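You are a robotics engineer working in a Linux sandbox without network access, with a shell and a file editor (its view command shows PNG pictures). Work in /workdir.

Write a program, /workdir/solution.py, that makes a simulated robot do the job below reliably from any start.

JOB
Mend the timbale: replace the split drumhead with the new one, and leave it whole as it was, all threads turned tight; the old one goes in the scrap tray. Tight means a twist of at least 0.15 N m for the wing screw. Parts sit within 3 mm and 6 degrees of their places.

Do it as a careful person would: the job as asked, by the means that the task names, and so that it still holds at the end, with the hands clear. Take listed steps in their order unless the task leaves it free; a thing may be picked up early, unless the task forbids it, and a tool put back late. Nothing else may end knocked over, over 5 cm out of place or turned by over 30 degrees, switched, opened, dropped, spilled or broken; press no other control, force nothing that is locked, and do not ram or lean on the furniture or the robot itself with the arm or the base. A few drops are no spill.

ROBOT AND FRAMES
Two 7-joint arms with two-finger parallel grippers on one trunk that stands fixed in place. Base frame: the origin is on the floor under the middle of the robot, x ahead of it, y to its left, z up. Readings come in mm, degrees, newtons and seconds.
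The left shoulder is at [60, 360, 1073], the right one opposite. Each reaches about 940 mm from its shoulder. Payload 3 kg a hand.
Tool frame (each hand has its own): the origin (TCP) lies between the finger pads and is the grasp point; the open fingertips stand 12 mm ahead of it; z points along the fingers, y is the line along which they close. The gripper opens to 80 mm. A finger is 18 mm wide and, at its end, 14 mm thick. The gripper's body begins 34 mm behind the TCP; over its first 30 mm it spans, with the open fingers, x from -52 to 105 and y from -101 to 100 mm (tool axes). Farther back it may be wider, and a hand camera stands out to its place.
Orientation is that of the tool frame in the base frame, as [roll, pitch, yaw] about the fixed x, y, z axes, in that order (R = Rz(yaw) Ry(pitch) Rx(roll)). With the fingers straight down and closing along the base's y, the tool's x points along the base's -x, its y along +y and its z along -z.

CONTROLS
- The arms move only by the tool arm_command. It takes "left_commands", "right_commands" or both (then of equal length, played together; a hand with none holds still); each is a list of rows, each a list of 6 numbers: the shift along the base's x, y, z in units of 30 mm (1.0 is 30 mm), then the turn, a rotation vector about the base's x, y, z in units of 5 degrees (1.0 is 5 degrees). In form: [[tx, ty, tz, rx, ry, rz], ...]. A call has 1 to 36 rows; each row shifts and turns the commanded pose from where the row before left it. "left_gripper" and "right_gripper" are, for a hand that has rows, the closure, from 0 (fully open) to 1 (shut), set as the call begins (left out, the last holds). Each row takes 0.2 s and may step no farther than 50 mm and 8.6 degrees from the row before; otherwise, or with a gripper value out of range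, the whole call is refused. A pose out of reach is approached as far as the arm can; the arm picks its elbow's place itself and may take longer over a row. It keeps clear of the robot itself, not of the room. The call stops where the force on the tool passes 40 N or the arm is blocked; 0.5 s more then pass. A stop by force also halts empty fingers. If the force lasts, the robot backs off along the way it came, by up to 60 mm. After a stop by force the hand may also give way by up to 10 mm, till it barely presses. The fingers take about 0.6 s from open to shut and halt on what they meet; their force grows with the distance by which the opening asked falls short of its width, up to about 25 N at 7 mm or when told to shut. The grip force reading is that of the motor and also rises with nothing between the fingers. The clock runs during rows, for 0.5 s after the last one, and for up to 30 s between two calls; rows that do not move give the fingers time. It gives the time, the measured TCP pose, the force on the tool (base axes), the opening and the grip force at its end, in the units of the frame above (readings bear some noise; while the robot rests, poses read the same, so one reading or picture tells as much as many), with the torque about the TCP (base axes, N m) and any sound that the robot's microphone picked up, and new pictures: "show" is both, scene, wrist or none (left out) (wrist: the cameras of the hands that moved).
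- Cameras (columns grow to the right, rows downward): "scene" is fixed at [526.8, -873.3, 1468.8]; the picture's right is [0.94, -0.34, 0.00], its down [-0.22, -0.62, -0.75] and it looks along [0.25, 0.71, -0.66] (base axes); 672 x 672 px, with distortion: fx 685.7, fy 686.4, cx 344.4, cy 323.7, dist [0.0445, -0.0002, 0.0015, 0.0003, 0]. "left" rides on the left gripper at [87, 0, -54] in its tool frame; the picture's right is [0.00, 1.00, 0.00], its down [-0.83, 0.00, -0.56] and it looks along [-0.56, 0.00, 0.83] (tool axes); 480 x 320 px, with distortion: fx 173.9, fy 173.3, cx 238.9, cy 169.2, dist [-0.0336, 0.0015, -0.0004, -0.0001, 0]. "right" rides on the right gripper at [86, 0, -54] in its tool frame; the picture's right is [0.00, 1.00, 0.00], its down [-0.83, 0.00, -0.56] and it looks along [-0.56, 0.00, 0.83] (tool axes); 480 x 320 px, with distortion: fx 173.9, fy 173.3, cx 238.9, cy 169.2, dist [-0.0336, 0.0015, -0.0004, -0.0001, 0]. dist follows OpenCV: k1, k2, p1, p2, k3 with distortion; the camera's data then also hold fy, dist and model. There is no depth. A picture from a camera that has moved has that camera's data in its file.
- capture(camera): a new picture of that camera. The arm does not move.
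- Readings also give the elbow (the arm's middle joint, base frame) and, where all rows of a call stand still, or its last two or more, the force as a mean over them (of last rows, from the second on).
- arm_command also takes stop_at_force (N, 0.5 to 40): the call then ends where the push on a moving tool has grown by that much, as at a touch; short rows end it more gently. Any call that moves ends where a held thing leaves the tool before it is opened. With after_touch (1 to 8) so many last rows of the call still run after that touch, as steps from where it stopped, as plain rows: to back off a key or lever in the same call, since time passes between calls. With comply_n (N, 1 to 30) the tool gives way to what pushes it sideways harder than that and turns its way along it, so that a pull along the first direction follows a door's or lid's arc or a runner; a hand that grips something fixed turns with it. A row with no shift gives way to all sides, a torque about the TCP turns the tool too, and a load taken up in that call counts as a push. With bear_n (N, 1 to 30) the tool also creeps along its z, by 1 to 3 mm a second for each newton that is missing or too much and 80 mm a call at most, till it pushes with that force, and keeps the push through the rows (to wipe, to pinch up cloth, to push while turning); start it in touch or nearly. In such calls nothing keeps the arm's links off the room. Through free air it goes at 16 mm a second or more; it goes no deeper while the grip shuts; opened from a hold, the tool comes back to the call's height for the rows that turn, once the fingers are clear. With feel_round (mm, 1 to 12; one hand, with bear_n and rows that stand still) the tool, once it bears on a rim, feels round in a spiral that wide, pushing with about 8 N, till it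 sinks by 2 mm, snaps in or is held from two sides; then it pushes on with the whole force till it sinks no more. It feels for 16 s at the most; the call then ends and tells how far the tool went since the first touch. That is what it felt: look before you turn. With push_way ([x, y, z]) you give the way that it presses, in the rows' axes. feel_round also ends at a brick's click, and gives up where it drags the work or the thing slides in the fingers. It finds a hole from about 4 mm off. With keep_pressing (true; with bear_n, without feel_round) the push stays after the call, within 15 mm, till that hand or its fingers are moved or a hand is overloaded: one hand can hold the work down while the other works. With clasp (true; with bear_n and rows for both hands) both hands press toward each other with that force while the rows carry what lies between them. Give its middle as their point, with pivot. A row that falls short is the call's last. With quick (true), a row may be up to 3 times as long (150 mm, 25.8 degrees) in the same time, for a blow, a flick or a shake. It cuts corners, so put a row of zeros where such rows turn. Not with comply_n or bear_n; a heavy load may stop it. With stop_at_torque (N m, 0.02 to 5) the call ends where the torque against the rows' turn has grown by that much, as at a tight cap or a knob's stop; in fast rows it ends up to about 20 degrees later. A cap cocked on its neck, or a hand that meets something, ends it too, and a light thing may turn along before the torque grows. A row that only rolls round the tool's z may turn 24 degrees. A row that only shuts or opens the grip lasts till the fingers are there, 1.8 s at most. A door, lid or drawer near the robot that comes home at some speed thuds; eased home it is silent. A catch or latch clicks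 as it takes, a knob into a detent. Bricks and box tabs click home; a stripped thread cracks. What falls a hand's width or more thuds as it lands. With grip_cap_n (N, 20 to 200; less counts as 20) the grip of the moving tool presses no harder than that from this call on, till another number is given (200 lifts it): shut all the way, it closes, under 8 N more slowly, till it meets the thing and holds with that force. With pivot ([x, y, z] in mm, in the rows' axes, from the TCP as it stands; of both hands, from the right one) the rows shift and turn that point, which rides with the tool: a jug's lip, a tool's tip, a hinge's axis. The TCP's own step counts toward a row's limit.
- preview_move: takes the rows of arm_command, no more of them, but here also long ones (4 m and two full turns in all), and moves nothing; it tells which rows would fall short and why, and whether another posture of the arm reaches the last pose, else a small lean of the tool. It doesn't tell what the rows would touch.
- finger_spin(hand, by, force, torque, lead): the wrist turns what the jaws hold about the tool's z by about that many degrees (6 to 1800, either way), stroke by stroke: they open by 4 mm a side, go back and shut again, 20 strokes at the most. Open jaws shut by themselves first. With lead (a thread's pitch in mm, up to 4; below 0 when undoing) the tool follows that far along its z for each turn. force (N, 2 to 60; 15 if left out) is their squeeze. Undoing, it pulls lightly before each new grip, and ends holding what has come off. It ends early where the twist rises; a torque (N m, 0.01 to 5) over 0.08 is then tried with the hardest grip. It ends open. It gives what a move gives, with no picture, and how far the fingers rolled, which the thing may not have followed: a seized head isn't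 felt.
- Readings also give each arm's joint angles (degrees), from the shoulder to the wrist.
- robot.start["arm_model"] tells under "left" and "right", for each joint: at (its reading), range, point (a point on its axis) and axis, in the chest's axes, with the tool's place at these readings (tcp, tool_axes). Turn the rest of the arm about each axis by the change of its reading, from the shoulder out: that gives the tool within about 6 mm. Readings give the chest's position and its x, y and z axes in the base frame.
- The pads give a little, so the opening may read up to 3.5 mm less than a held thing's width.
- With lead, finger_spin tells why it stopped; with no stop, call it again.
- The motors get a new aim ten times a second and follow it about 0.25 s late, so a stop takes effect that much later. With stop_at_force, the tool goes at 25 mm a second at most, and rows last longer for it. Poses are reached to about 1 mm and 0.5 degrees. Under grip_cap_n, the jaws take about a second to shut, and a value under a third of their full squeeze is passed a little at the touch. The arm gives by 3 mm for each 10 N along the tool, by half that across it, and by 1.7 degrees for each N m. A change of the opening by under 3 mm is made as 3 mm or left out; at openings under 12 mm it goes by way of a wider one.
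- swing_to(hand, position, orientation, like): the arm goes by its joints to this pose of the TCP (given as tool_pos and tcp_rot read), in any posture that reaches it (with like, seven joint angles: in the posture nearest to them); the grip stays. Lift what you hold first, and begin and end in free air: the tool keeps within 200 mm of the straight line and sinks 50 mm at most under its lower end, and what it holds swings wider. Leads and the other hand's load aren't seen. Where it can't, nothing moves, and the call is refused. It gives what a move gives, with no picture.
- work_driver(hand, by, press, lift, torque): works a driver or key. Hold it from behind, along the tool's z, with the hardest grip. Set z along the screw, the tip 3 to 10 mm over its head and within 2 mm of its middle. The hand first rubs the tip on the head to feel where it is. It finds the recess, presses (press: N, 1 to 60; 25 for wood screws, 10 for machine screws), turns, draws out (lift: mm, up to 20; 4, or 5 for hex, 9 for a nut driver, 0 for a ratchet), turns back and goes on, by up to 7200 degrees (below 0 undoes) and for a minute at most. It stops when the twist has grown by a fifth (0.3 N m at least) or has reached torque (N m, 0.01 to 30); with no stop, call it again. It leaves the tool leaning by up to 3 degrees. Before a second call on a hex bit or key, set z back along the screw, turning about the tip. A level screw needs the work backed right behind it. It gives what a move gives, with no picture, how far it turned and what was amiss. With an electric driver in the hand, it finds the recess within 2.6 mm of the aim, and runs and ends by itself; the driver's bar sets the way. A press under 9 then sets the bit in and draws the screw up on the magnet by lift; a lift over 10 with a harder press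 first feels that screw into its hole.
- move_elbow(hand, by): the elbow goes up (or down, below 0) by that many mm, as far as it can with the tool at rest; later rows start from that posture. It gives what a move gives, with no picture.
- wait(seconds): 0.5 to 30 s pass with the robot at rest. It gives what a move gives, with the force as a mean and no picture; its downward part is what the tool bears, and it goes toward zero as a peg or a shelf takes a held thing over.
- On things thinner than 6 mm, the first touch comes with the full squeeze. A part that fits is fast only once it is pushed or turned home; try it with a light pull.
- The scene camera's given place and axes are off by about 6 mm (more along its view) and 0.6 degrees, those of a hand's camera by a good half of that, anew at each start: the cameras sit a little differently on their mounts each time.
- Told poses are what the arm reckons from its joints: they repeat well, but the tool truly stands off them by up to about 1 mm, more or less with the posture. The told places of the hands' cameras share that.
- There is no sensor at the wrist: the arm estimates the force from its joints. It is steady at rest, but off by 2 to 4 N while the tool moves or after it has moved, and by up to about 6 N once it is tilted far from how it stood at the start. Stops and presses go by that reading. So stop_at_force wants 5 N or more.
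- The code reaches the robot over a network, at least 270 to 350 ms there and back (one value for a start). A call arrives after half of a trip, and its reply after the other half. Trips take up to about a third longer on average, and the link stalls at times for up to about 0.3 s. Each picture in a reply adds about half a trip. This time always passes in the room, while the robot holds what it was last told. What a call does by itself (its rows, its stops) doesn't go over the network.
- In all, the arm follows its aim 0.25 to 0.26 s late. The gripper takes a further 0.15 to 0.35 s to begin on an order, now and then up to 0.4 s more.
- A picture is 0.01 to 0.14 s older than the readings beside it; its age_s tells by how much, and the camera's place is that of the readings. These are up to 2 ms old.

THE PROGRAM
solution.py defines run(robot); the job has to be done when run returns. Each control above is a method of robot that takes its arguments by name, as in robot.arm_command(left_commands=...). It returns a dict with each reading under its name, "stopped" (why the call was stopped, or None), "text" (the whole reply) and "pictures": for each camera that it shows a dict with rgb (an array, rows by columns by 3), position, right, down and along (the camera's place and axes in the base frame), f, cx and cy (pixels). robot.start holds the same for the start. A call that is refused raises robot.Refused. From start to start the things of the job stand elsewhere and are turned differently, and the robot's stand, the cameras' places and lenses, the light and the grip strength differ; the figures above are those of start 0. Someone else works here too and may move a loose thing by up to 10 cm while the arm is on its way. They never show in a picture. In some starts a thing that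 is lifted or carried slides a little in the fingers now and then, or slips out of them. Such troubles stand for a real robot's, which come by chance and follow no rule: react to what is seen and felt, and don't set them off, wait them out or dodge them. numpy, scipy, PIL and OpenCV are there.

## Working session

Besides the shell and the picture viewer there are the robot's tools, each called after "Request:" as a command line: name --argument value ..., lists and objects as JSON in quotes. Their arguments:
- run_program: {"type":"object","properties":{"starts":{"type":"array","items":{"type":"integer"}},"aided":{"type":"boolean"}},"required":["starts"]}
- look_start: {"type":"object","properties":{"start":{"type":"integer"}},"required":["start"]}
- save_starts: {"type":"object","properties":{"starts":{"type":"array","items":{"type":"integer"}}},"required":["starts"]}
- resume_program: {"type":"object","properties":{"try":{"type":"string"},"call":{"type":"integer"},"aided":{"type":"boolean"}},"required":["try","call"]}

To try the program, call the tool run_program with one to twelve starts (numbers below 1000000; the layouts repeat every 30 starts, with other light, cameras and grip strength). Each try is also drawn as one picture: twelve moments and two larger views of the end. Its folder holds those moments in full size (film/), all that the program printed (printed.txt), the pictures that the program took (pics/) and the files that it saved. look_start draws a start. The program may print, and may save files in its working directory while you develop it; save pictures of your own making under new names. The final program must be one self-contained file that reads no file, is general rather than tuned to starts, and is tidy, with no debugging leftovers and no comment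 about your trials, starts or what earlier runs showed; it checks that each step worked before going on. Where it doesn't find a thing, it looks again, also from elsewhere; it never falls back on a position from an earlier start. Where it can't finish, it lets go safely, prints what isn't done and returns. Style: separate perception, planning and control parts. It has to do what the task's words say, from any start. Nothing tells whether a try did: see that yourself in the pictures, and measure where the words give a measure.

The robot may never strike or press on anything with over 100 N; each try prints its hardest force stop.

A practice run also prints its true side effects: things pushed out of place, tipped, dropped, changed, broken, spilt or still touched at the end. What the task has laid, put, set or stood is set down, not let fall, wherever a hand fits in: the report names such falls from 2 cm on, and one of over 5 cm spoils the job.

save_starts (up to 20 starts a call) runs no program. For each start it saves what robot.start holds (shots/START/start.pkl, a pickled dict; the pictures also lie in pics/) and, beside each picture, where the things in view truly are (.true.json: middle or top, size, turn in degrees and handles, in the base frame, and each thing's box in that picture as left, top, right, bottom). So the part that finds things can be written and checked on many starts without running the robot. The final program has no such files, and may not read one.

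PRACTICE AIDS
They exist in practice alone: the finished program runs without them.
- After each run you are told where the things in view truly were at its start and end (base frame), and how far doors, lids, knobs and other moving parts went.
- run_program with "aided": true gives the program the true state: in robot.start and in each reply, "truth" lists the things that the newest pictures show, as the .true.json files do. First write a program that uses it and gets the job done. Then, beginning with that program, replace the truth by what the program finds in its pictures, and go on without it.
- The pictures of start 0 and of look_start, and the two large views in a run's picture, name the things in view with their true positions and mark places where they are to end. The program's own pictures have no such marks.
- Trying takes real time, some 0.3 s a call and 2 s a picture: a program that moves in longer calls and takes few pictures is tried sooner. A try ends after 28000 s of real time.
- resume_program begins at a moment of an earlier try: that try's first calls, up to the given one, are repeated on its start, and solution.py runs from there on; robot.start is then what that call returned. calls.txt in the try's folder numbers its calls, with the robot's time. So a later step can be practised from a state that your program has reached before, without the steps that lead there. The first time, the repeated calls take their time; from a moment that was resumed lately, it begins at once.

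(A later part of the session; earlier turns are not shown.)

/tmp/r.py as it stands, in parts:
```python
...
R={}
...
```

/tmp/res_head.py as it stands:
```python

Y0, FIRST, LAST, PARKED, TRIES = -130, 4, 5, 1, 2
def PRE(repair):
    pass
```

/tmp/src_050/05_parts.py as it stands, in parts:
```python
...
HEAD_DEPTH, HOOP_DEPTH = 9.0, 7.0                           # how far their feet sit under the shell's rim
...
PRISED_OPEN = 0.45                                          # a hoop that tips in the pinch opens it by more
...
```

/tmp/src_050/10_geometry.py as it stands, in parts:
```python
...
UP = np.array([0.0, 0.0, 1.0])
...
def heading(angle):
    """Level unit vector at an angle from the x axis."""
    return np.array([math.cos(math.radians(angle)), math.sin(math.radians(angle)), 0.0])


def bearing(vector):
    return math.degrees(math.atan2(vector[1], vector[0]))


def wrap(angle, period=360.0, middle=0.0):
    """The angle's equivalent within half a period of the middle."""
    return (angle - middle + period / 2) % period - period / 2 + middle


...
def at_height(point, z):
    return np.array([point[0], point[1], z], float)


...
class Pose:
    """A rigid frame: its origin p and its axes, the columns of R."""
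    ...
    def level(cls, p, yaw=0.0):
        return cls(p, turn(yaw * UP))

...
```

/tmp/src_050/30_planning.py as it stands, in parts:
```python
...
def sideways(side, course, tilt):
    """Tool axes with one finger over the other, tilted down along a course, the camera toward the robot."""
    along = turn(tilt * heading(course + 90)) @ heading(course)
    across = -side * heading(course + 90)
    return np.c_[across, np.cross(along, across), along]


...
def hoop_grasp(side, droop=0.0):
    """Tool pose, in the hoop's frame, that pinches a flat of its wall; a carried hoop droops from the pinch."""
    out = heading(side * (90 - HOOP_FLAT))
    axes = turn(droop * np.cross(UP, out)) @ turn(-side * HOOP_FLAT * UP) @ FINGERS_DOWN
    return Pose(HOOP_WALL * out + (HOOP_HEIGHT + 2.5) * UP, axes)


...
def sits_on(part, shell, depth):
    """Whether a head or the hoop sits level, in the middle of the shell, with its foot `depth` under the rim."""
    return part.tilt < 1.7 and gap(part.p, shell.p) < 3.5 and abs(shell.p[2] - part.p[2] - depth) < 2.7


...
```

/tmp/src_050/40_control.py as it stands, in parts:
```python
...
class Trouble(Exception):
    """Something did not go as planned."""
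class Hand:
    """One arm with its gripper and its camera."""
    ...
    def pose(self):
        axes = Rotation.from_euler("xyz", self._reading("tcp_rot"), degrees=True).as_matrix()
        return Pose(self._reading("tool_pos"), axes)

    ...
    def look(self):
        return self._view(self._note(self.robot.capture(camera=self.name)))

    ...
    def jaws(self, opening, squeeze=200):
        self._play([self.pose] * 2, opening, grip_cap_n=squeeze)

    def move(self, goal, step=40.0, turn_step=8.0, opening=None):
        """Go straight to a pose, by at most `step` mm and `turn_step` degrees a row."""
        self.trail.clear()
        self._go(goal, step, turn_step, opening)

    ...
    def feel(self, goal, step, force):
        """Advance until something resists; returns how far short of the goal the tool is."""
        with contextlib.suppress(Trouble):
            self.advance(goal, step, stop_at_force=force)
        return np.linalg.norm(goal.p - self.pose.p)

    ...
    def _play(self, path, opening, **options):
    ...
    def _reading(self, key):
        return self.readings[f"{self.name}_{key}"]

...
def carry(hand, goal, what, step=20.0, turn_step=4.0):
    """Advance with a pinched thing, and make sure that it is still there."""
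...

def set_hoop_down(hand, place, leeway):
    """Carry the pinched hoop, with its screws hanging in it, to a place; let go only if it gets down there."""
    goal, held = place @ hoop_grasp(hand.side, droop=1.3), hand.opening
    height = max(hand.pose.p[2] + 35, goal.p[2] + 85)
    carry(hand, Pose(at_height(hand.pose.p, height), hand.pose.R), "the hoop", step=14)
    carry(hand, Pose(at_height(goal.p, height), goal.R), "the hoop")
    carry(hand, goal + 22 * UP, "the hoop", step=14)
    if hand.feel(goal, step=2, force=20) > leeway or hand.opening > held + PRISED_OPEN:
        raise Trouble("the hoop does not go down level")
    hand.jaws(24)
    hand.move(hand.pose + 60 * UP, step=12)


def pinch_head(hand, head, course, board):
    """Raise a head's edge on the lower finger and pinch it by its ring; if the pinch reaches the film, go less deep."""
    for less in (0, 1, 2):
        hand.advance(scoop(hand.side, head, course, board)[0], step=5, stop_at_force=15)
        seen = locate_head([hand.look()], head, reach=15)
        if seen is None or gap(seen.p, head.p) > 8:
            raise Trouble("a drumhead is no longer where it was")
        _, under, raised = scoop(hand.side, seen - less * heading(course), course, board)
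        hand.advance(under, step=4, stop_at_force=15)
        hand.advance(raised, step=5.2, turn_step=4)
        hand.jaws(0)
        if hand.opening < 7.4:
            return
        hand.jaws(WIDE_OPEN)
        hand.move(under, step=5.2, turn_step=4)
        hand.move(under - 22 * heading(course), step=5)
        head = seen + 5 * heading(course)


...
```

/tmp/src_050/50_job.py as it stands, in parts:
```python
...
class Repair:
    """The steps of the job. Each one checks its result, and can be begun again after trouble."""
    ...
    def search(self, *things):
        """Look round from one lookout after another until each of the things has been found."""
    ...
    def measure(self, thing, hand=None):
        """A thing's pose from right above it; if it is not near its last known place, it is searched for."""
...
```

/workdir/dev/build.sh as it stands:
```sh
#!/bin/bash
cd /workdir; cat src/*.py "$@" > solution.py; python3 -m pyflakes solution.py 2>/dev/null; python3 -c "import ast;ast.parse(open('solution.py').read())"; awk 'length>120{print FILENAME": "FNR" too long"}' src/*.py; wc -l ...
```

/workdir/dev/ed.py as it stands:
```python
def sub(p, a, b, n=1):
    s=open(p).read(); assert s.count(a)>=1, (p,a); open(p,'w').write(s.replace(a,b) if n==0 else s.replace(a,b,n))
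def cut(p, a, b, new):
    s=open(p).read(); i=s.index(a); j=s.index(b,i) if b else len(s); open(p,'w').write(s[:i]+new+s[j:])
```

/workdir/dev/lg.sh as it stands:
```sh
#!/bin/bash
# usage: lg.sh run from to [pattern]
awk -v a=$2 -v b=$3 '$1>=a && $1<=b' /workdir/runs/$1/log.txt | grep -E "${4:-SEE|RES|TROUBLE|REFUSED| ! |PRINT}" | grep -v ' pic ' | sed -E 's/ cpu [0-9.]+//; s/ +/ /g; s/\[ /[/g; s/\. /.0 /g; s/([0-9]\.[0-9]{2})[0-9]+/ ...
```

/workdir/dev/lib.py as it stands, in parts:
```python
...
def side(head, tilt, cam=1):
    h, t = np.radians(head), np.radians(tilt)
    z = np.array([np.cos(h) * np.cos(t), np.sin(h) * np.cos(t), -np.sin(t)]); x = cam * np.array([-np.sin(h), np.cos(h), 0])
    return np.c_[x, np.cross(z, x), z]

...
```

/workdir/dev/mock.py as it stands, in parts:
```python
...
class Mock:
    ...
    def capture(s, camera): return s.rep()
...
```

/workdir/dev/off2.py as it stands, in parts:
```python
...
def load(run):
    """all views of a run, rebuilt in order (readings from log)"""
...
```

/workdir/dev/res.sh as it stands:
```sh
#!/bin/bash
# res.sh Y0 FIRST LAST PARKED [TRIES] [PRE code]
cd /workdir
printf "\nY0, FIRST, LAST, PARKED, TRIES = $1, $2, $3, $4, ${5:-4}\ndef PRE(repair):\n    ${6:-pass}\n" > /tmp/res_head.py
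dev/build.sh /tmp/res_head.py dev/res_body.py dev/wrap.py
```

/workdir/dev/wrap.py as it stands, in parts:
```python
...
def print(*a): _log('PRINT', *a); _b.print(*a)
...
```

```bash
cd /workdir; cat dev/ed.py; python3 - <<'E'
exec(open('/workdir/dev/ed.py').read())
sub('src/40_control.py', '''def set_hoop_down(hand, place, leeway):''', '''def settle(hand, goal):
    """Feel down to a pose; if the held thing catches, slide it a little to each side. Returns how high it stays."""
    for aside in [np.zeros(3)] + [2.5 * heading(course) for course in (90, 270, 0, 180)]:
        hand.feel(goal + aside, step=2, force=20)
        if hand.pose.p[2] < goal.p[2] + 2.5:
            break
    return hand.pose.p[2] - goal.p[2]


def set_hoop_down(hand, place, leeway):''')
sub('src/40_control.py', 'if hand.feel(goal, step=2, force=20) > leeway or', 'if settle(hand, goal) > leeway or')
E
cat > dev/x11.py <<'E'

_old_view = Hand._view
Hand._view = lambda s, r: _old_view(s, r) if s.name in (r.get('pictures') or {}) else None
def run(robot):
    repair = Repair(robot); hand = repair.hands[0]; hand.readings.pop('stopped', None); hand.asked_opening = 0
    repair.board = 749.0
    repair.shell.pose = Pose.level([708.2, -131.3, 838.9], -0.7)
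    place = repair.shell.pose - HOOP_DEPTH * UP
    goal = place @ hoop_grasp(1, 1.3)
    print('short', settle(hand, goal), hand.opening)
    hand.jaws(24); hand.move(hand.pose + 60 * UP, step=12)
    hand.jaws(80); hand.look(); hand.look()
    repair.hoop.pose = place
    h = repair.measure(repair.hoop, hand); print(h.p, h.tilt, sits_on(h, repair.shell.pose, HOOP_DEPTH))
E
dev/build.sh dev/x11.py dev/wrap.py; sed -n 340,347p runs/050_start140/calls.txt | cut -c1-160
```

```text
def sub(p, a, b, n=1):
    s=open(p).read(); assert s.count(a)>=1, (p,a); open(p,'w').write(s.replace(a,b) if n==0 else s.replace(a,b,n))
def cut(p, a, b, new):
    s=open(p).read(); i=s.index(a); j=s.index(b,i) if b else len(s); open(p,'w').write(s[:i]+new+s[j:])
1568 solution.py
340 956.3 s arm_command
341 958.0 s arm_command
342 960.2 s arm_command
343 964.9 s arm_command
344 966.9 s arm_command
345 970.0 s arm_command
346 971.9 s arm_command
347 974.8 s arm_command
```

Request:
resume_program --try "050_start140" --call 344

```text
start 140: the program ran to its end; ended at 980 s after 7 calls; force stops 0; side effects: none; picture: runs/051_start140/film.png
truly, at the start (base frame, mm): new drumhead middle [825.0, 190.0, 784.0], turned -90.0 degrees; drum hoop middle [710.0, -130.0, 843.0], turned -90.0 degrees; wing screw middle [780.0, -200.0, 834.0], turned -90.0 degrees; wing screw middle [780.0, -60.0, 834.0], turned -90.0 degrees; wing screw middle [640.0, -60.0, 835.0], turned -90.0 degrees; wing screw middle [640.0, -200.0, 835.0], turned -90.0 degrees; split drumhead middle [710.0, -130.0, 836.0], turned -90.0 degrees; scrap tray top [820.0, -455.0, 753.0], turned -90.0 degrees; timbale shell middle [710.0, -130.0, 794.0], turned -90.0 degrees; drum board middle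 [760.0, -130.0, 759.0], turned -90.0 degrees; scrap tray middle [820.0, -455.0, 760.0], turned -90.0 degrees
truly, at the end (base frame, mm): new drumhead middle [709.0, -131.0, 835.0], turned -111.0 degrees; drum hoop middle [708.0, -132.0, 843.0], turned -91.0 degrees; wing screw middle [778.0, -203.0, 839.0], turned 142.0 degrees; wing screw middle [779.0, -61.0, 842.0], turned -26.0 degrees; wing screw middle [639.0, -60.0, 840.0], turned -24.0 degrees; wing screw middle [638.0, -200.0, 840.0], turned -30.0 degrees; split drumhead middle [823.0, -454.0, 758.0], turned -135.0 degrees; scrap tray top [820.0, -455.0, 753.0], turned -90.0 degrees; timbale shell middle [709.0, -130.0, 794.0], turned -90.0 degrees; drum board middle [760.0, -130.0, 759.0], turned -90.0 degrees; scrap tray middle [820.0, -455.0, 760.0], turned -90.0 degrees
short 3.6000000000000227 1.9
CRASH   File "solution.py", line 907, in move
    self._go(goal, step, turn_step, opening)
    ~~~~~~~~^^^^^^^^^^^^^^^^^^^^^^^^^^^^^^^^
  File "solution.py", line 981, in _go
    self._check_arrival(goal)
    ~~~~~~~~~~~~~~~~~~~^^^^^^
  File "solution.py", line 992, in _check_arrival
    raise Trouble(f"the {self.name} hand cannot reach its goal")
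<run_path>.Trouble: the left hand cannot reach its goal
```

```bash
cd /workdir; W=220 dev/lg.sh 051_start140 0 20 '.' | head -20
```

```text
 1 969.9 .0 settle>feel>advance l [722.7,-51.1,859.7] [-178.8,-0.2,170.7] o 1.9 F [0.1,-0.3,4.9] Tz 0.02 q [27 58 8 59 -6 62 24] DR [-722.7 51.1 -859.7]
 2 971.4 .0 settle>feel>advance l [722.7,-50.9,859.6] [-178.3,0.2,170.2] o 1.9 F [-1.2,-1.7,11.2] Tz 0.09 q [27 58 8 60 -6 61 24] DR [-722.7 50.9 -859.6]
 3 972.9 .0 settle>feel>advance l [722.9,-51.2,859.2] [-178.9,0.2,170.3] o 1.9 F [1.0,3.3,16.8] Tz -0.09 q [27 58 7 60 -6 62 24] DR [-722.9 51.2 -859.2]
 4 974.4 .0 settle>feel>advance l [723.1,-51.3,859.1] [-178.6,0.0,170.1] o 1.9 F [-5.7,5.8,21.9] Tz -0.07 q [27 59 8 59 -6 62 24] DR [-723.1 51.3 -859.1]
 5 975.9 .0 settle>feel>advance l [723.2,-51.5,859.0] [-178.4,0.4,170.2] o 1.9 F [3.7,3.8,25.2] Tz -0.08 q [27 58 8 60 -6 62 24] DR [-723.2 51.5 -859.0 ]
 5 975.9 PRINT short 3.60 1.9
 6 978.2 .0 jaws l [722.9,-50.9,859.0] [-178.3,0.3,170.2] o 23.7 F [-1.4,-0.7,0.5] Tz 0.04 q [27 58 8 60 -6 61 24] DR [-722.9 50.9 -859.0 ]
 7 980.1 .0 move l [718.3,-52.7,899.8] [-178.8,-0.2,170.2] o 23.7 F [0.3,-0.3,0.4] Tz 0.0 q [27 54 8 60 -6 65 24] DR [-718.3 52.7 -899.8]
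 7 980.1 TROUBLE the left hand cannot reach its goal move>_check_arrival>_trouble
 7 980.1 Traceback (most recent call last):
```

```bash
cd /workdir; python3 - <<'E'
exec(open('/workdir/dev/ed.py').read())
cut('src/40_control.py', 'def settle(hand, goal):', 'def pinch_head(', '''def lower_hoop(hand, goal):
    """Feel the hoop down; if it catches on an edge, try a little to each side. Returns how high it stays."""
    for aside in [np.zeros(3)] + [2 * heading(course) for course in (90, 270, 0, 180)]:
        carry(hand, goal + aside + 22 * UP, "the hoop", step=14)
        hand.feel(goal + aside, step=2, force=20)
        if hand.pose.p[2] < goal.p[2] + 2.8:
            break
    return hand.pose.p[2] - goal.p[2]


def set_hoop_down(hand, place, leeway):
    """Carry the pinched hoop, with its screws hanging in it, to a place; let go only if it gets down there."""
    goal, held = place @ hoop_grasp(hand.side, droop=1.3), hand.opening
    height = max(hand.pose.p[2] + 35, goal.p[2] + 85)
    carry(hand, Pose(at_height(hand.pose.p, height), hand.pose.R), "the hoop", step=14)
    carry(hand, Pose(at_height(goal.p, height), goal.R), "the hoop")
    if lower_hoop(hand, goal) > leeway or hand.opening > held + PRISED_OPEN:
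        raise Trouble("the hoop does not go down level")
    hand.jaws(24)
    hand.move(hand.pose + 60 * UP, step=12)


''')
sub('dev/x11.py','settle(','lower_hoop(')
E
dev/build.sh dev/x11.py dev/wrap.py
python3 - <<'E'
import re,glob,numpy as np
out=[]
for f in sorted(glob.glob('/workdir/runs/0[345][045]_start1*/log.txt')):
    for l in open(f):
        m=re.search(r'SEE locate_rack \[(.*?)\]',l)
        if m: rack=np.array(m[1].split(),float)
        m=re.match(r'\s*(\d+)\s+[\d.]+ ([.!]) (\S+) ([lr]) (\[.*?\]) (\[.*?\]) o (\S+) F (\[.*?\])',l)
        if m and 'park_hoop>set_hoop_down>feel' in m[3]: out.append(round(eval(m[5])[2]-rack[2]-23.5,1))
print(sorted(out))
E
```

```text
1568 solution.py
[np.float64(-0.8), np.float64(-0.5), np.float64(-0.4), np.float64(-0.1), np.float64(-0.1), np.float64(0.0), np.float64(0.0), np.float64(0.0), np.float64(0.1), np.float64(0.1), np.float64(0.2), np.float64(0.2), np.float64(0.3), np.float64(0.3), np.float64(0.4), np.float64(0.5), np.float64(0.5), np.float64(0.5), np.float64(0.5), np.float64(0.6), np.float64(0.6), np.float64(0.6), np.float64(0.7), np.float64(0.8), np.float64(0.9), np.float64(0.9), np.float64(0.9), np.float64(1.0), np.float64(1.0), np.float64(1.0), np.float64(1.0), np.float64(1.1), np.float64(1.2), np.float64(1.2), np.float64(1.3), np.float64(1.3), np.float64(1.3), np.float64(1.6), np.float64(1.6), np.float64(1.8), np.float64(2.0), np.float64(3.5)]
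```

Request:
resume_program --try "050_start140" --call 344

```text
start 140: the program ran to its end; ended at 1005 s after 21 calls; force stops 0; side effects: none; picture: runs/052_start140/film.png
truly, at the start (base frame, mm): new drumhead middle [825.0, 190.0, 784.0], turned -90.0 degrees; drum hoop middle [710.0, -130.0, 843.0], turned -90.0 degrees; wing screw middle [780.0, -200.0, 834.0], turned -90.0 degrees; wing screw middle [780.0, -60.0, 834.0], turned -90.0 degrees; wing screw middle [640.0, -60.0, 835.0], turned -90.0 degrees; wing screw middle [640.0, -200.0, 835.0], turned -90.0 degrees; split drumhead middle [710.0, -130.0, 836.0], turned -90.0 degrees; scrap tray top [820.0, -455.0, 753.0], turned -90.0 degrees; timbale shell middle [710.0, -130.0, 794.0], turned -90.0 degrees; drum board middle [760.0, -130.0, 759.0], turned -90.0 degrees; scrap tray middle [820.0, -455.0, 760.0], turned -90.0 degrees
truly, at the end (base frame, mm): new drumhead middle [709.0, -130.0, 835.0], turned -111.0 degrees; drum hoop middle [707.0, -131.0, 845.0], turned -90.0 degrees; wing screw middle [777.0, -202.0, 842.0], turned 143.0 degrees; wing screw middle [778.0, -60.0, 840.0], turned -23.0 degrees; wing screw middle [638.0, -60.0, 840.0], turned -11.0 degrees; wing screw middle [638.0, -200.0, 840.0], turned -28.0 degrees; split drumhead middle [823.0, -454.0, 758.0], turned -135.0 degrees; scrap tray top [820.0, -455.0, 753.0], turned -90.0 degrees; timbale shell middle [708.0, -130.0, 794.0], turned -90.0 degrees; drum board middle [760.0, -130.0, 759.0], turned -90.0 degrees; scrap tray middle [820.0, -455.0, 760.0], turned -90.0 degrees
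short 4.100000000000023 1.9
[ 707.6 -131.7  834.3] 1.7664790894452052 False
```

```bash
cd /workdir; W=220 dev/lg.sh 052_start140 0 30 '.' | head -24; python3 - <<'E'
import pickle,cv2,numpy as np
from PIL import Image
def im(n):
    d=pickle.load(open(f'/workdir/runs/052_start140/v{n:03d}.pkl','rb'))
    p=list(d['pictures'].values())[0]
    return cv2.imdecode(p['rgb'],cv2.IMREAD_COLOR)
T=[cv2.resize(im(n)[20:300,60:420],None,fx=2.2,fy=2.2,interpolation=cv2.INTER_CUBIC) for n in (1,3,4,5)]
W=np.vstack([np.hstack(T[i:i+2]) for i in range(0,4,2)])
Image.fromarray(W).save('/tmp/a.png')
E
```

```text
 1 967.9 .0 lower_hoop>carry>advance l [722.2,-50.8,877.9] [-178.6,0.1,170.2] o 1.9 F [0.5,-0.2,-2.2] Tz -0.01 q [27 56 8 60 -6 63 24] DR [-722.2 50.8 -877.9]
 2 971.2 .0 lower_hoop>feel>advance l [722.3,-51.4,859.5] [-178.9,-0.1,170.6] o 1.9 F [-1.8,3.0,6.9] Tz -0.04 q [27 58 8 59 -6 62 25] DR [-722.3 51.4 -859.5]
 3 972.5 .0 lower_hoop>carry>advance l [722.1,-50.2,872.9] [-178.9,-0.1,170.6] o 1.9 F [0.4,-2.0,-2.6] Tz -0.11 q [27 57 8 60 -6 63 24] DR [-722.1 50.2 -872.9]
 4 975.1 .0 lower_hoop>feel>advance l [721.5,-49.0,858.4] [-178.1,-0.3,170.2] o 1.9 F [1.9,0.6,5.8] Tz 0.09 q [27 58 8 60 -6 62 24] DR [-721.5 49.0 -858.4]
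 5 976.4 .0 lower_hoop>carry>advance l [722.1,-52.7,874.3] [-179.5,0.3,169.9] o 1.9 F [0.7,1.9,-4.9] Tz -0.16 q [28 57 7 60 -6 63 24] DR [-722.1 52.7 -874.3]
 6 979.3 .0 lower_hoop>feel>advance l [724.0,-52.3,861.2] [-178.7,-0.3,170.3] o 1.9 F [2.5,7.4,7.7] Tz -0.27 q [27 59 8 58 -6 63 24] DR [-724.0 52.3 -861.2]
 7 980.7 .0 lower_hoop>carry>advance l [722.4,-52.9,871.4] [-178.8,0.5,170.3] o 2.2 F [0.7,3.2,-3.8] Tz -0.22 q [27 57 7 60 -6 62 24] DR [-722.4 52.9 -871.4]
 8 983.4 .0 lower_hoop>feel>advance l [723.4,-51.9,860.8] [-178.1,-0.4,170.4] o 1.9 F [0.7,-0.8,5.8] Tz -0.2 q [27 59 8 59 -5 63 24] DR [-723.4 51.9 -860.8]
 9 984.7 .0 lower_hoop>carry>advance l [720.2,-51.3,871.6] [-179.0,0.4,170.8] o 2.2 F [1.4,1.6,-3.8] Tz 0.05 q [28 56 7 61 -6 62 25] DR [-720.2 51.3 -871.6]
 10 987.4 .0 lower_hoop>feel>advance l [720.8,-50.5,859.5] [-178.4,0.1,170.5] o 1.9 F [0.1,2.1,4.3] Tz 0.09 q [27 58 8 61 -6 61 24] DR [-720.8 50.5 -859.5]
 10 987.4 PRINT short 4.10 1.9
 11 989.4 .0 jaws l [720.5,-50.7,859.3] [-178.7,0.0,170.6] o 23.7 F [-0.3,0.1,1.5] Tz -0.03 q [27 58 7 61 -6 62 24] DR [-720.5 50.7 -859.3]
 12 991.2 .0 move l [720.2,-51.9,915.7] [-178.7,0.1,170.1] o 23.7 F [-0.3,-0.7,-0.1] Tz -0.1 q [27 53 8 60 -5 66 24] DR [-720.2 51.9 -915.7]
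 13 993.1 .0 jaws l [720.1,-51.7,916.7] [-178.7,0.0,170.1] o 79.9 F [-0.1,-0.2,0.7] Tz -0.01 q [27 53 8 60 -5 67 24] DR [-720.1 51.7 -916.7]
 16 996.6 .0 measure>survey>move l [708.3,-131.4,944.0] [-176.4,4.0,179.9] o 79.9 F [-0.7,-1.5,-1.0] Tz -0.04 q [34 60 6 46 -5 70 38] DR [-708.3 131.4 -944.0 ]
 18 1000.6 .0 measure>survey>move l [707.9,-131.2,943.5] [175.4,3.7,91.9] o 79.9 F [-0.1,-1.3,0.0] Tz 0.04 q [29 60 17 48 -16 69 -46] DR [-707.9 131.2 -943.5]
 20 1004.5 .0 measure>survey>move l [708.2,-131.6,944.1] [176.7,-3.9,5.0] o 79.9 F [0.1,-0.4,0.3] Tz -0.06 q [26 63 27 44 -26 72 -130] DR [-708.2 131.6 -944.1]
 21 1004.5 SEE locate_hoop [707.6 -131.7 834.3] yaw -0.5 tilt 1.8 
 21 1004.5 PRINT [707.6 -131.7 834.3] 1.76 False
```

View /tmp/a.png

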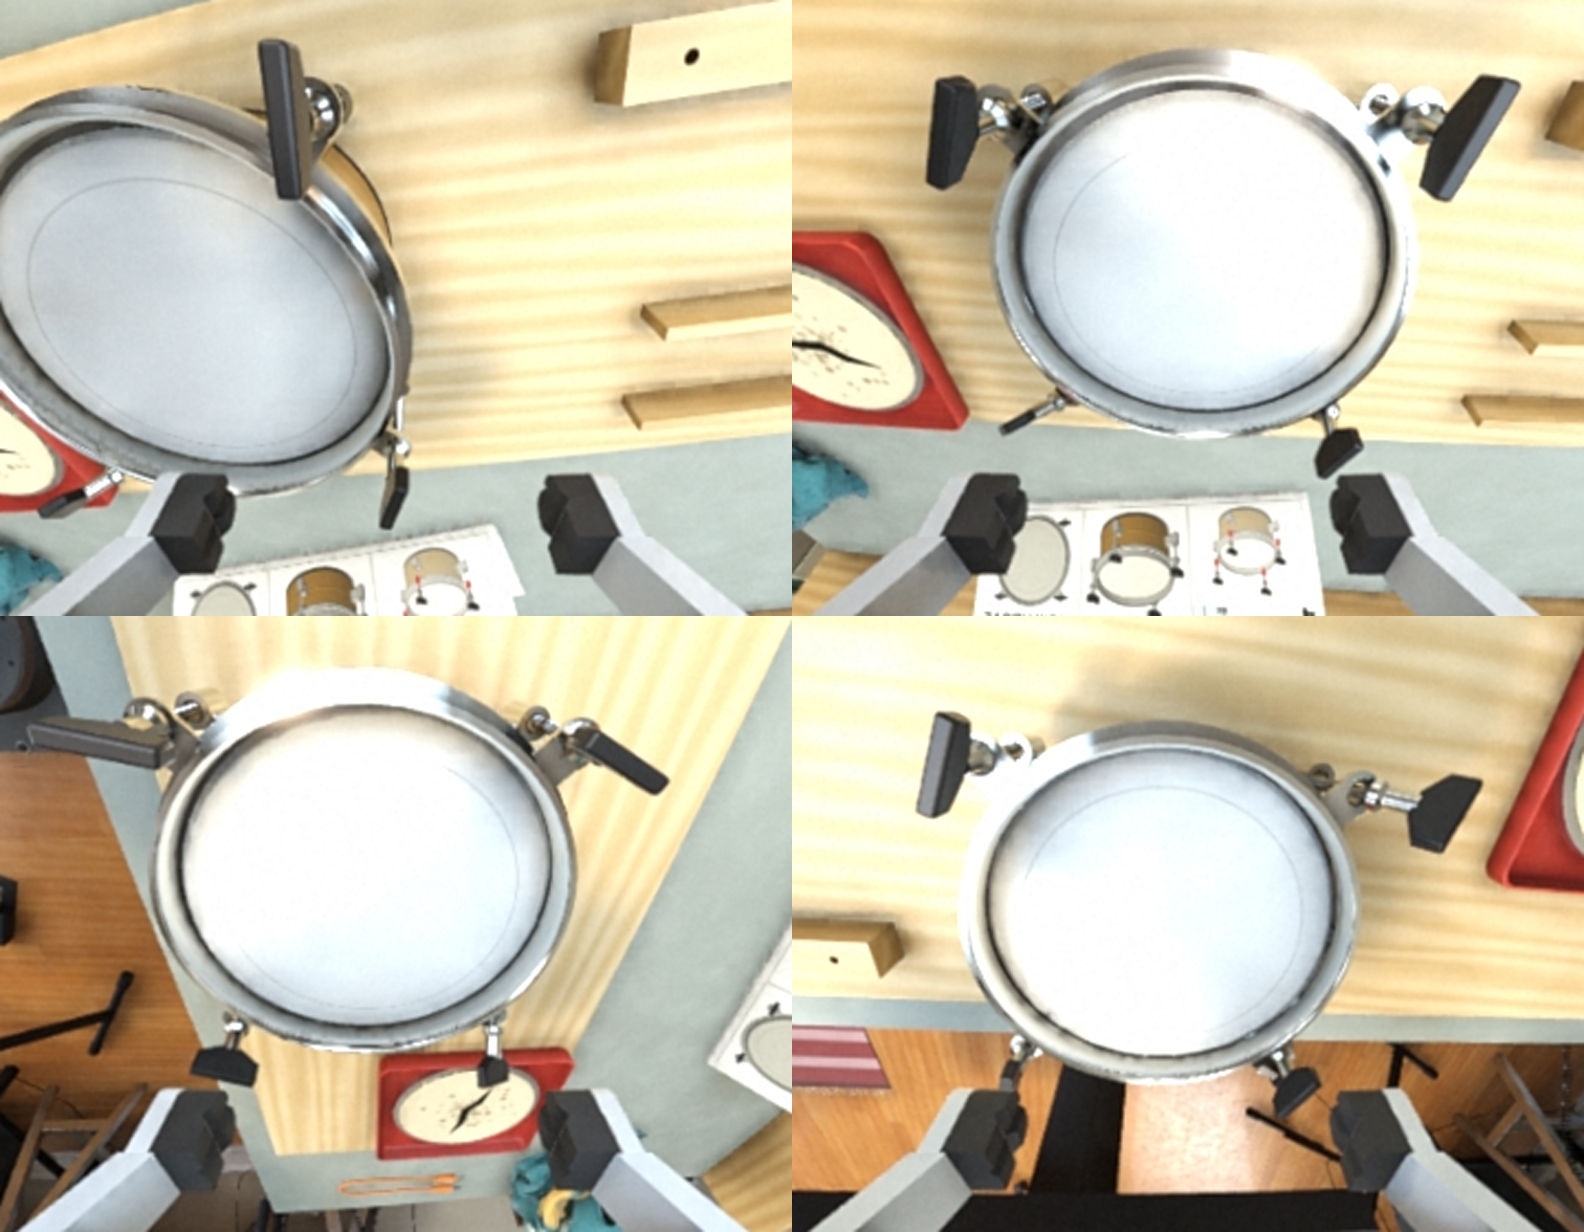

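```bash
cd /workdir; cat > dev/x11.py <<'E'

_old_view = Hand._view
Hand._view = lambda s, r: _old_view(s, r) if s.name in (r.get('pictures') or {}) else None
def run(robot):
    repair = Repair(robot); hand = repair.hands[0]; hand.readings.pop('stopped', None); hand.asked_opening = 0
    repair.shell.pose = Pose.level([708.2, -131.3, 838.9], -0.7)
    place = repair.shell.pose - HOOP_DEPTH * UP
    goal = place @ hoop_grasp(1, 1.3)
    print('goal', goal.p)
    for dx, dy in ((0, 4), (2, 3), (-2, 3), (0, 6), (0, 2), (0, 0)):
        aside = np.array([dx, dy, 0.0])
        hand.move(goal + aside + 22 * UP, step=14); hand.move(goal + aside + 22 * UP, step=14)
        hand.feel(goal + aside, step=2, force=20)
        print(dx, dy, hand.pose.p - goal.p, hand._reading('wrist_force'), hand.opening)
    for t in robot.capture(camera='left').get('truth', []):
        if 'centre' in t: print(t['name'], t['centre'], t.get('tilt'), t.get('yaw'))
E
dev/build.sh dev/x11.py dev/wrap.py
```

```text
1570 solution.py
```

Request:
resume_program --try "050_start140" --call 344 --aided true

```text
start 140: the program ran to its end; ended at 1002 s after 21 calls; force stops 0; side effects: td hoop is still touched; picture: runs/053_start140/film.png
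truly, at the start (base frame, mm): new drumhead middle [825.0, 190.0, 784.0], turned -90.0 degrees; drum hoop middle [710.0, -130.0, 843.0], turned -90.0 degrees; wing screw middle [780.0, -200.0, 834.0], turned -90.0 degrees; wing screw middle [780.0, -60.0, 834.0], turned -90.0 degrees; wing screw middle [640.0, -60.0, 835.0], turned -90.0 degrees; wing screw middle [640.0, -200.0, 835.0], turned -90.0 degrees; split drumhead middle [710.0, -130.0, 836.0], turned -90.0 degrees; scrap tray top [820.0, -455.0, 753.0], turned -90.0 degrees; timbale shell middle [710.0, -130.0, 794.0], turned -90.0 degrees; drum board middle [760.0, -130.0, 759.0], turned -90.0 degrees; scrap tray middle [820.0, -455.0, 760.0], turned -90.0 degrees
truly, at the end (base frame, mm): new drumhead middle [707.0, -128.0, 836.0], turned -110.0 degrees; drum hoop middle [708.0, -133.0, 849.0], turned -91.0 degrees; wing screw middle [777.0, -205.0, 846.0], turned 140.0 degrees; wing screw middle [780.0, -64.0, 842.0], turned -32.0 degrees; wing screw middle [638.0, -61.0, 844.0], turned -20.0 degrees; wing screw middle [637.0, -200.0, 841.0], turned -29.0 degrees; split drumhead middle [823.0, -454.0, 758.0], turned -135.0 degrees; scrap tray top [820.0, -455.0, 753.0], turned -90.0 degrees; timbale shell middle [707.0, -129.0, 794.0], turned -89.0 degrees; drum board middle [760.0, -130.0, 759.0], turned -90.0 degrees; scrap tray middle [820.0, -455.0, 760.0], turned -90.0 degrees
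goal [721.8 -51.5 855.4]
0 4 [-0.1  3.7  0.8] [0.5, -2.0, 1.6] 1.9
2 3 [2.1 3.9 4.6] [-4.0, -0.1, 6.9] 1.9
-2 3 [-0.3  3.8  6.4] [3.8, 2.8, 8.8] 1.9
0 6 [0.6 6.8 2.1] [0.1, -0.9, 2.6] 1.9
0 2 [1.5 3.3 6.6] [1.5, 3.8, 7.4] 1.9
0 0 [ 0.7 -0.5  5.1] [1.1, 6.5, 7.3] 1.9
new drumhead [707.0, -128.0, 836.0] 1 -109.0
drum hoop [708.0, -133.0, 849.0] 1 -91.0
wing screw [777.0, -204.0, 846.0] 42 140.0
wing screw [780.0, -64.0, 842.0] 3 -32.0
wing screw [638.0, -61.0, 844.0] 43 -20.0
wing screw [637.0, -200.0, 841.0] 2 -29.0
split drumhead [823.0, -454.0, 758.0] 0 -135.0
timbale shell [707.0, -129.0, 794.0] 0 -89.0
drum board [760.0, -130.0, 759.0] 0 -90.0
scrap tray [820.0, -455.0, 760.0] 0 -90.0
```

```bash
cd /workdir; python3 - <<'E'
exec(open('/workdir/dev/ed.py').read())
sub('src/40_control.py', '''    for aside in [np.zeros(3)] + [2 * heading(course) for course in (90, 270, 0, 180)]:''', '''    for aside in [np.zeros(3)] + [3.3 * heading(hand.side * course) for course in (90, 30, 150, -30, -150, -90)]:''')
E
cat > dev/x11.py <<'E'

_old_view = Hand._view
Hand._view = lambda s, r: _old_view(s, r) if s.name in (r.get('pictures') or {}) else None
def run(robot):
    repair = Repair(robot); hand = repair.hands[0]; hand.readings.pop('stopped', None); hand.asked_opening = 0
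    repair.board = 749.0
    repair.shell.pose = Pose.level([708.2, -131.3, 838.9], -0.7)
    place = repair.shell.pose - HOOP_DEPTH * UP
    goal = place @ hoop_grasp(1, 1.3)
    print('short', lower_hoop(hand, goal), hand.opening)
    hand.jaws(24); hand.move(hand.pose + 60 * UP, step=12)
    hand.jaws(80); hand.look(); hand.look()
    repair.hoop.pose = place
    h = repair.measure(repair.hoop, hand); print(h.p, h.tilt, sits_on(h, repair.shell.pose, HOOP_DEPTH))
E
dev/build.sh dev/x11.py dev/wrap.py
```

```text
1568 solution.py
```

Request:
resume_program --try "050_start140" --call 344

```text
start 140: the program ran to its end; ended at 993 s after 15 calls; force stops 0; side effects: none; picture: runs/054_start140/film.png
truly, at the start (base frame, mm): new drumhead middle [825.0, 190.0, 784.0], turned -90.0 degrees; drum hoop middle [710.0, -130.0, 843.0], turned -90.0 degrees; wing screw middle [780.0, -200.0, 834.0], turned -90.0 degrees; wing screw middle [780.0, -60.0, 834.0], turned -90.0 degrees; wing screw middle [640.0, -60.0, 835.0], turned -90.0 degrees; wing screw middle [640.0, -200.0, 835.0], turned -90.0 degrees; split drumhead middle [710.0, -130.0, 836.0], turned -90.0 degrees; scrap tray top [820.0, -455.0, 753.0], turned -90.0 degrees; timbale shell middle [710.0, -130.0, 794.0], turned -90.0 degrees; drum board middle [760.0, -130.0, 759.0], turned -90.0 degrees; scrap tray middle [820.0, -455.0, 760.0], turned -90.0 degrees
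truly, at the end (base frame, mm): new drumhead middle [709.0, -130.0, 835.0], turned -111.0 degrees; drum hoop middle [708.0, -129.0, 843.0], turned -90.0 degrees; wing screw middle [777.0, -202.0, 842.0], turned 141.0 degrees; wing screw middle [779.0, -60.0, 839.0], turned -26.0 degrees; wing screw middle [637.0, -59.0, 839.0], turned -29.0 degrees; wing screw middle [638.0, -200.0, 840.0], turned -31.0 degrees; split drumhead middle [823.0, -454.0, 758.0], turned -135.0 degrees; scrap tray top [820.0, -455.0, 753.0], turned -90.0 degrees; timbale shell middle [708.0, -130.0, 794.0], turned -90.0 degrees; drum board middle [760.0, -130.0, 759.0], turned -90.0 degrees; scrap tray middle [820.0, -455.0, 760.0], turned -90.0 degrees
short 2.7000000000000455 1.9
[ 708.2 -129.6  831.5] 0.17436290762777445 True
```

```bash
cd /workdir; dev/res.sh -130 5 6 1 6
```

```text
1582 solution.py
```

Request:
resume_program --try "050_start140" --call 341

```text
start 140: the program ran to its end; ended at 1181 s after 92 calls; force stops 0; side effects: none; picture: runs/055_start140/film.png
truly, at the start (base frame, mm): new drumhead middle [825.0, 190.0, 784.0], turned -90.0 degrees; drum hoop middle [710.0, -130.0, 843.0], turned -90.0 degrees; wing screw middle [780.0, -200.0, 834.0], turned -90.0 degrees; wing screw middle [780.0, -60.0, 834.0], turned -90.0 degrees; wing screw middle [640.0, -60.0, 835.0], turned -90.0 degrees; wing screw middle [640.0, -200.0, 835.0], turned -90.0 degrees; split drumhead middle [710.0, -130.0, 836.0], turned -90.0 degrees; scrap tray top [820.0, -455.0, 753.0], turned -90.0 degrees; timbale shell middle [710.0, -130.0, 794.0], turned -90.0 degrees; drum board middle [760.0, -130.0, 759.0], turned -90.0 degrees; scrap tray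 middle [820.0, -455.0, 760.0], turned -90.0 degrees
truly, at the end (base frame, mm): new drumhead middle [709.0, -130.0, 835.0], turned -111.0 degrees; drum hoop middle [708.0, -129.0, 843.0], turned -91.0 degrees; wing screw middle [778.0, -201.0, 839.0], turned 85.0 degrees; wing screw middle [779.0, -61.0, 840.0], turned -16.0 degrees; wing screw middle [639.0, -59.0, 837.0], turned -17.0 degrees; wing screw middle [638.0, -199.0, 840.0], turned -29.0 degrees; split drumhead middle [823.0, -454.0, 758.0], turned -135.0 degrees; scrap tray top [820.0, -455.0, 753.0], turned -90.0 degrees; blue synth lead middle [736.0, 455.0, 742.0]
OK
```

```bash
cd /workdir; W=170 dev/lg.sh 055_start140 0 100 'SEE|TROUBLE|lower_hoop|stand_screw_up>follow'
```

```text
 15 982.3 SEE locate_hoop [648.8 152.6 778.3] yaw -1.7 tilt 1.1 
 21 1000.1 SEE locate_screw [723.2 222.7 785.4] yaw 152.0 tilt 0.0 
 27 1015.0 SEE locate_screw [579.8 225.3 780.8] yaw 154.7 tilt 0.0 
 33 1030.0 SEE locate_screw [577.3 84.7 781.0 ] yaw 149.2 tilt 0.0 
 39 1044.8 SEE locate_screw [717.7 81.1 785.2] yaw 141.9 tilt 42.0 
 43 1063.4 .0 clear_foot>stand_screw_up>follow l [718.1,88.7,824.5] [-179.9,-29.6,-96.0] o 5.2 F [-2.1,-0.2,9.7] Tz 0.08 q [6 46 14 91 29 42 78] DR [-0.0 0.3 -1.6]
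 51 1077.9 SEE locate_hoop [649.1 151.7 778.2] yaw -2.5 tilt 1.2 
 57 1095.4 SEE locate_screw [716.8 82.5 785.6] yaw 85.3 tilt 0.0 
 63 1108.4 SEE locate_shell [708.1 -130.9 839.0 ] yaw -0.4 tilt 0.0 
 69 1123.8 SEE locate_hoop [649.0 151.6 778.2] yaw -2.6 tilt 1.2 
 79 1150.8 .0 lower_hoop>carry>advance l [721.3,-51.3,877.4] [-178.5,0.0,170.8] o 1.9 F [1.3,-0.6,-1.5] Tz -0.01 q [28 56 6 60 -4 63 24] DR [-0.4 2.2 6.3]
 80 1153.8 .0 lower_hoop>feel>advance l [721.9,-51.0,860.3] [-178.4,-0.2,170.6] o 1.9 F [-1.2,0.9,7.5] Tz -0.03 q [28 58 6 60 -4 62 24] DR [-0.9 2.2 1.5]
 81 1155.3 .0 lower_hoop>carry>advance l [720.9,-48.3,872.5] [-179.1,0.2,170.7] o 1.9 F [-0.5,-1.7,-3.4] Tz 0.0 q [28 56 6 62 -5 62 24] DR [-0.5 2.8 6.5]
 82 1157.9 .0 lower_hoop>feel>advance l [721.7,-47.3,858.0] [-178.3,-0.5,170.7] o 1.9 F [-0.5,-0.7,7.7] Tz 0.04 q [28 58 6 61 -4 62 24] DR [-0.8 2.4 4.0 ]
 90 1171.3 SEE locate_hoop [707.9 -129.9 831.4] yaw -0.9 tilt 0.3 
```

```bash
cd /workdir; W=170 dev/lg.sh 050_start140 215 298 'pick_head|pinch_head|bring_head' | sed -E 's/ q \[[^]]*\]//; s/ DR.*//'; cat dev/x10.py | head -30
```

```text
 222 671.5 .0 swing>rise>move r [709.3,-130.9,1019.6] [-180.0,0.0,-5.3] o 79.5 F [0.6,-1.9,-0.3] Tz 0.02
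 223 675.0 .0 scrap_old_head>pick_head>swing r [702.9,-254.5,1020.0] [105.0,0.0,177.8] o 79.5 F [-2.5,-1.7,1.0] Tz -0.22
 224 676.9 .0 scrap_old_head>pick_head>advance r [702.8,-255.3,907.7] [104.9,0.2,178.2] o 79.5 F [-2.1,-1.8,2.3] Tz -0.33
 225 679.6 .0 pick_head>pinch_head>advance r [704.4,-234.8,868.5] [105.0,0.1,178.1] o 79.5 F [-2.1,-3.3,1.2] Tz -0.2
 227 682.5 .0 pick_head>pinch_head>advance r [704.3,-212.3,866.9] [104.9,-0.4,178.1] o 79.5 F [-3.7,-3.7,0.2] Tz -0.39
 228 684.0 .0 pick_head>pinch_head>advance r [703.6,-213.2,878.6] [105.0,0.1,178.1] o 79.5 F [-1.8,-2.9,-0.5] Tz -0.17
 229 686.0 .0 pick_head>pinch_head>jaws r [703.7,-212.9,879.1] [105.0,0.1,177.7] o 5.5 F [-2.1,-2.7,0.0] Tz -0.16
 230 688.1 .0 pick_head>carry>advance r [703.6,-212.4,924.1] [82.2,0.0,178.3] o 5.5 F [-3.0,-2.1,-1.1] Tz -0.71
 231 689.3 .0 pick_head>carry>advance r [703.6,-213.5,954.1] [81.9,0.1,177.8] o 5.5 F [-2.8,-2.0,-0.6] Tz -0.31
 232 693.4 .0 bring_head>carry>advance r [768.0,-508.6,952.9] [81.9,-0.1,135.1] o 5.5 F [-0.2,-1.9,-2.0] Tz 0.05
 233 695.1 .0 bring_head>carry>advance r [767.3,-509.4,900.2] [82.0,0.0,134.9] o 5.5 F [-1.1,-0.3,-1.5] Tz -0.35
 234 697.8 .0 bring_head>carry>advance r [766.7,-510.6,845.0] [120.1,0.1,135.1] o 5.5 F [-0.5,-0.4,0.5] Tz -0.17
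 268 771.6 .0 swing>rise>move l [822.7,187.8,1019.7] [-179.9,-0.2,5.3] o 79.5 F [0.0,-0.5,0.5] Tz 0.02
 269 775.8 .0 seat_new_head>pick_head>swing l [822.9,297.5,1020.1] [-122.5,-0.2,-179.2] o 79.5 F [-0.5,0.1,0.3] Tz 0.18
 270 778.0 .0 seat_new_head>pick_head>advance l [822.5,296.7,853.6] [-122.3,0.3,-179.5] o 79.5 F [-0.2,0.1,1.5] Tz 0.05
 271 780.7 .0 pick_head>pinch_head>advance l [823.3,278.8,812.3] [-122.5,-0.2,-178.9] o 79.5 F [-0.3,-0.7,2.2] Tz 0.12
 273 783.8 .0 pick_head>pinch_head>advance l [824.8,254.9,811.4] [-123.0,-0.1,-178.9] o 79.5 F [-0.7,0.6,1.7] Tz 0.01
 274 785.6 .0 pick_head>pinch_head>advance l [822.7,264.6,832.8] [-108.0,0.4,-179.2] o 79.9 F [-0.2,-1.2,-0.3] Tz 0.07
 275 787.5 .0 pick_head>pinch_head>jaws l [822.8,264.6,832.8] [-108.0,0.3,-179.2] o 5.5 F [-0.4,-1.3,0.0] Tz 0.13
 276 790.0 .0 pick_head>carry>advance l [823.4,264.5,923.8] [-81.9,0.2,-179.3] o 5.5 F [-1.6,-1.4,-1.5] Tz 0.24
 277 791.5 .0 pick_head>carry>advance l [822.7,264.6,954.1] [-82.0,0.2,-179.3] o 5.5 F [-0.9,-2.0,-1.6] Tz 0.23
 278 795.7 .0 bring_head>carry>advance l [736.0,-53.3,953.7] [-81.7,0.0,159.7] o 5.5 F [-0.1,-1.1,1.1] Tz -0.02
 279 797.2 .0 bring_head>carry>advance l [736.8,-53.9,925.2] [-82.3,-0.1,159.8] o 5.5 F [-2.2,-1.9,0.8] Tz 0.2
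 280 799.5 .0 bring_head>carry>advance l [736.7,-54.4,870.6] [-104.0,-0.2,159.6] o 5.5 F [-0.8,-2.1,1.3] Tz 0.11

_cbr = course_between_rails; _C = []; _sh = seat_head
def course_between_rails(*a):
    _C.append(_cbr(*a)); return _C[-1]
def seat_head(hand, shell, course):
    return _sh(hand, shell, _C[-1] + 90)
```

```bash
cd /workdir; cat > dev/x12.py <<'E'

def slip(repair, hand, lift):
    p = hand.pose; course = bearing(p.R[:, 2]); share = lift / 91
    g = Pose(p.p + lift * UP, sideways(hand.side, course, 18 - 26 * share))
    hand.move(g, step=13, turn_step=4)
    hand._play([hand.pose, g, g, g - 14 * heading(course)], 16)
    hand.asked_opening = 0
    hand.jaws(0)
    print('opening', hand.opening)
    hand.move(Pose(at_height(hand.pose.p, 924), sideways(hand.side, course, -8)), step=13, turn_step=4)
E
cat > /tmp/mk12.sh <<'E'
cd /workdir
printf "\nY0, FIRST, LAST, PARKED, TRIES = $1, $2, $3, 1, 6\ndef PRE(repair):\n    $4\n" > /tmp/res_head.py
dev/build.sh dev/x12.py /tmp/res_head.py dev/res_body.py dev/wrap.py
E
bash /tmp/mk12.sh -130 4 5 "slip(repair, repair.hands[0], 45)"
```

```text
1592 solution.py
```

Request:
resume_program --try "050_start140" --call 275

```text
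start 140: the program ran to its end; ended at 997 s after 95 calls; force stops 0; side effects: none; picture: runs/056_start140/film.png
truly, at the start (base frame, mm): new drumhead middle [825.0, 190.0, 784.0], turned -90.0 degrees; drum hoop middle [710.0, -130.0, 843.0], turned -90.0 degrees; wing screw middle [780.0, -200.0, 834.0], turned -90.0 degrees; wing screw middle [780.0, -60.0, 834.0], turned -90.0 degrees; wing screw middle [640.0, -60.0, 835.0], turned -90.0 degrees; wing screw middle [640.0, -200.0, 835.0], turned -90.0 degrees; split drumhead middle [710.0, -130.0, 836.0], turned -90.0 degrees; scrap tray top [820.0, -455.0, 753.0], turned -90.0 degrees; timbale shell middle [710.0, -130.0, 794.0], turned -90.0 degrees; drum board middle [760.0, -130.0, 759.0], turned -90.0 degrees; scrap tray middle [820.0, -455.0, 760.0], turned -90.0 degrees
truly, at the end (base frame, mm): new drumhead middle [709.0, -131.0, 835.0], turned -124.0 degrees; drum hoop middle [633.0, 151.0, 790.0], turned -92.0 degrees; wing screw middle [698.0, 79.0, 801.0], turned 114.0 degrees; wing screw middle [703.0, 219.0, 802.0], turned -45.0 degrees; wing screw middle [566.0, 224.0, 773.0], turned -24.0 degrees; wing screw middle [562.0, 84.0, 772.0], turned -26.0 degrees; split drumhead middle [823.0, -454.0, 758.0], turned -135.0 degrees; scrap tray top [820.0, -455.0, 753.0], turned -90.0 degrees; blue synth lead middle [736.0, 455.0, 742.0]
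opening 0.0
OK
```

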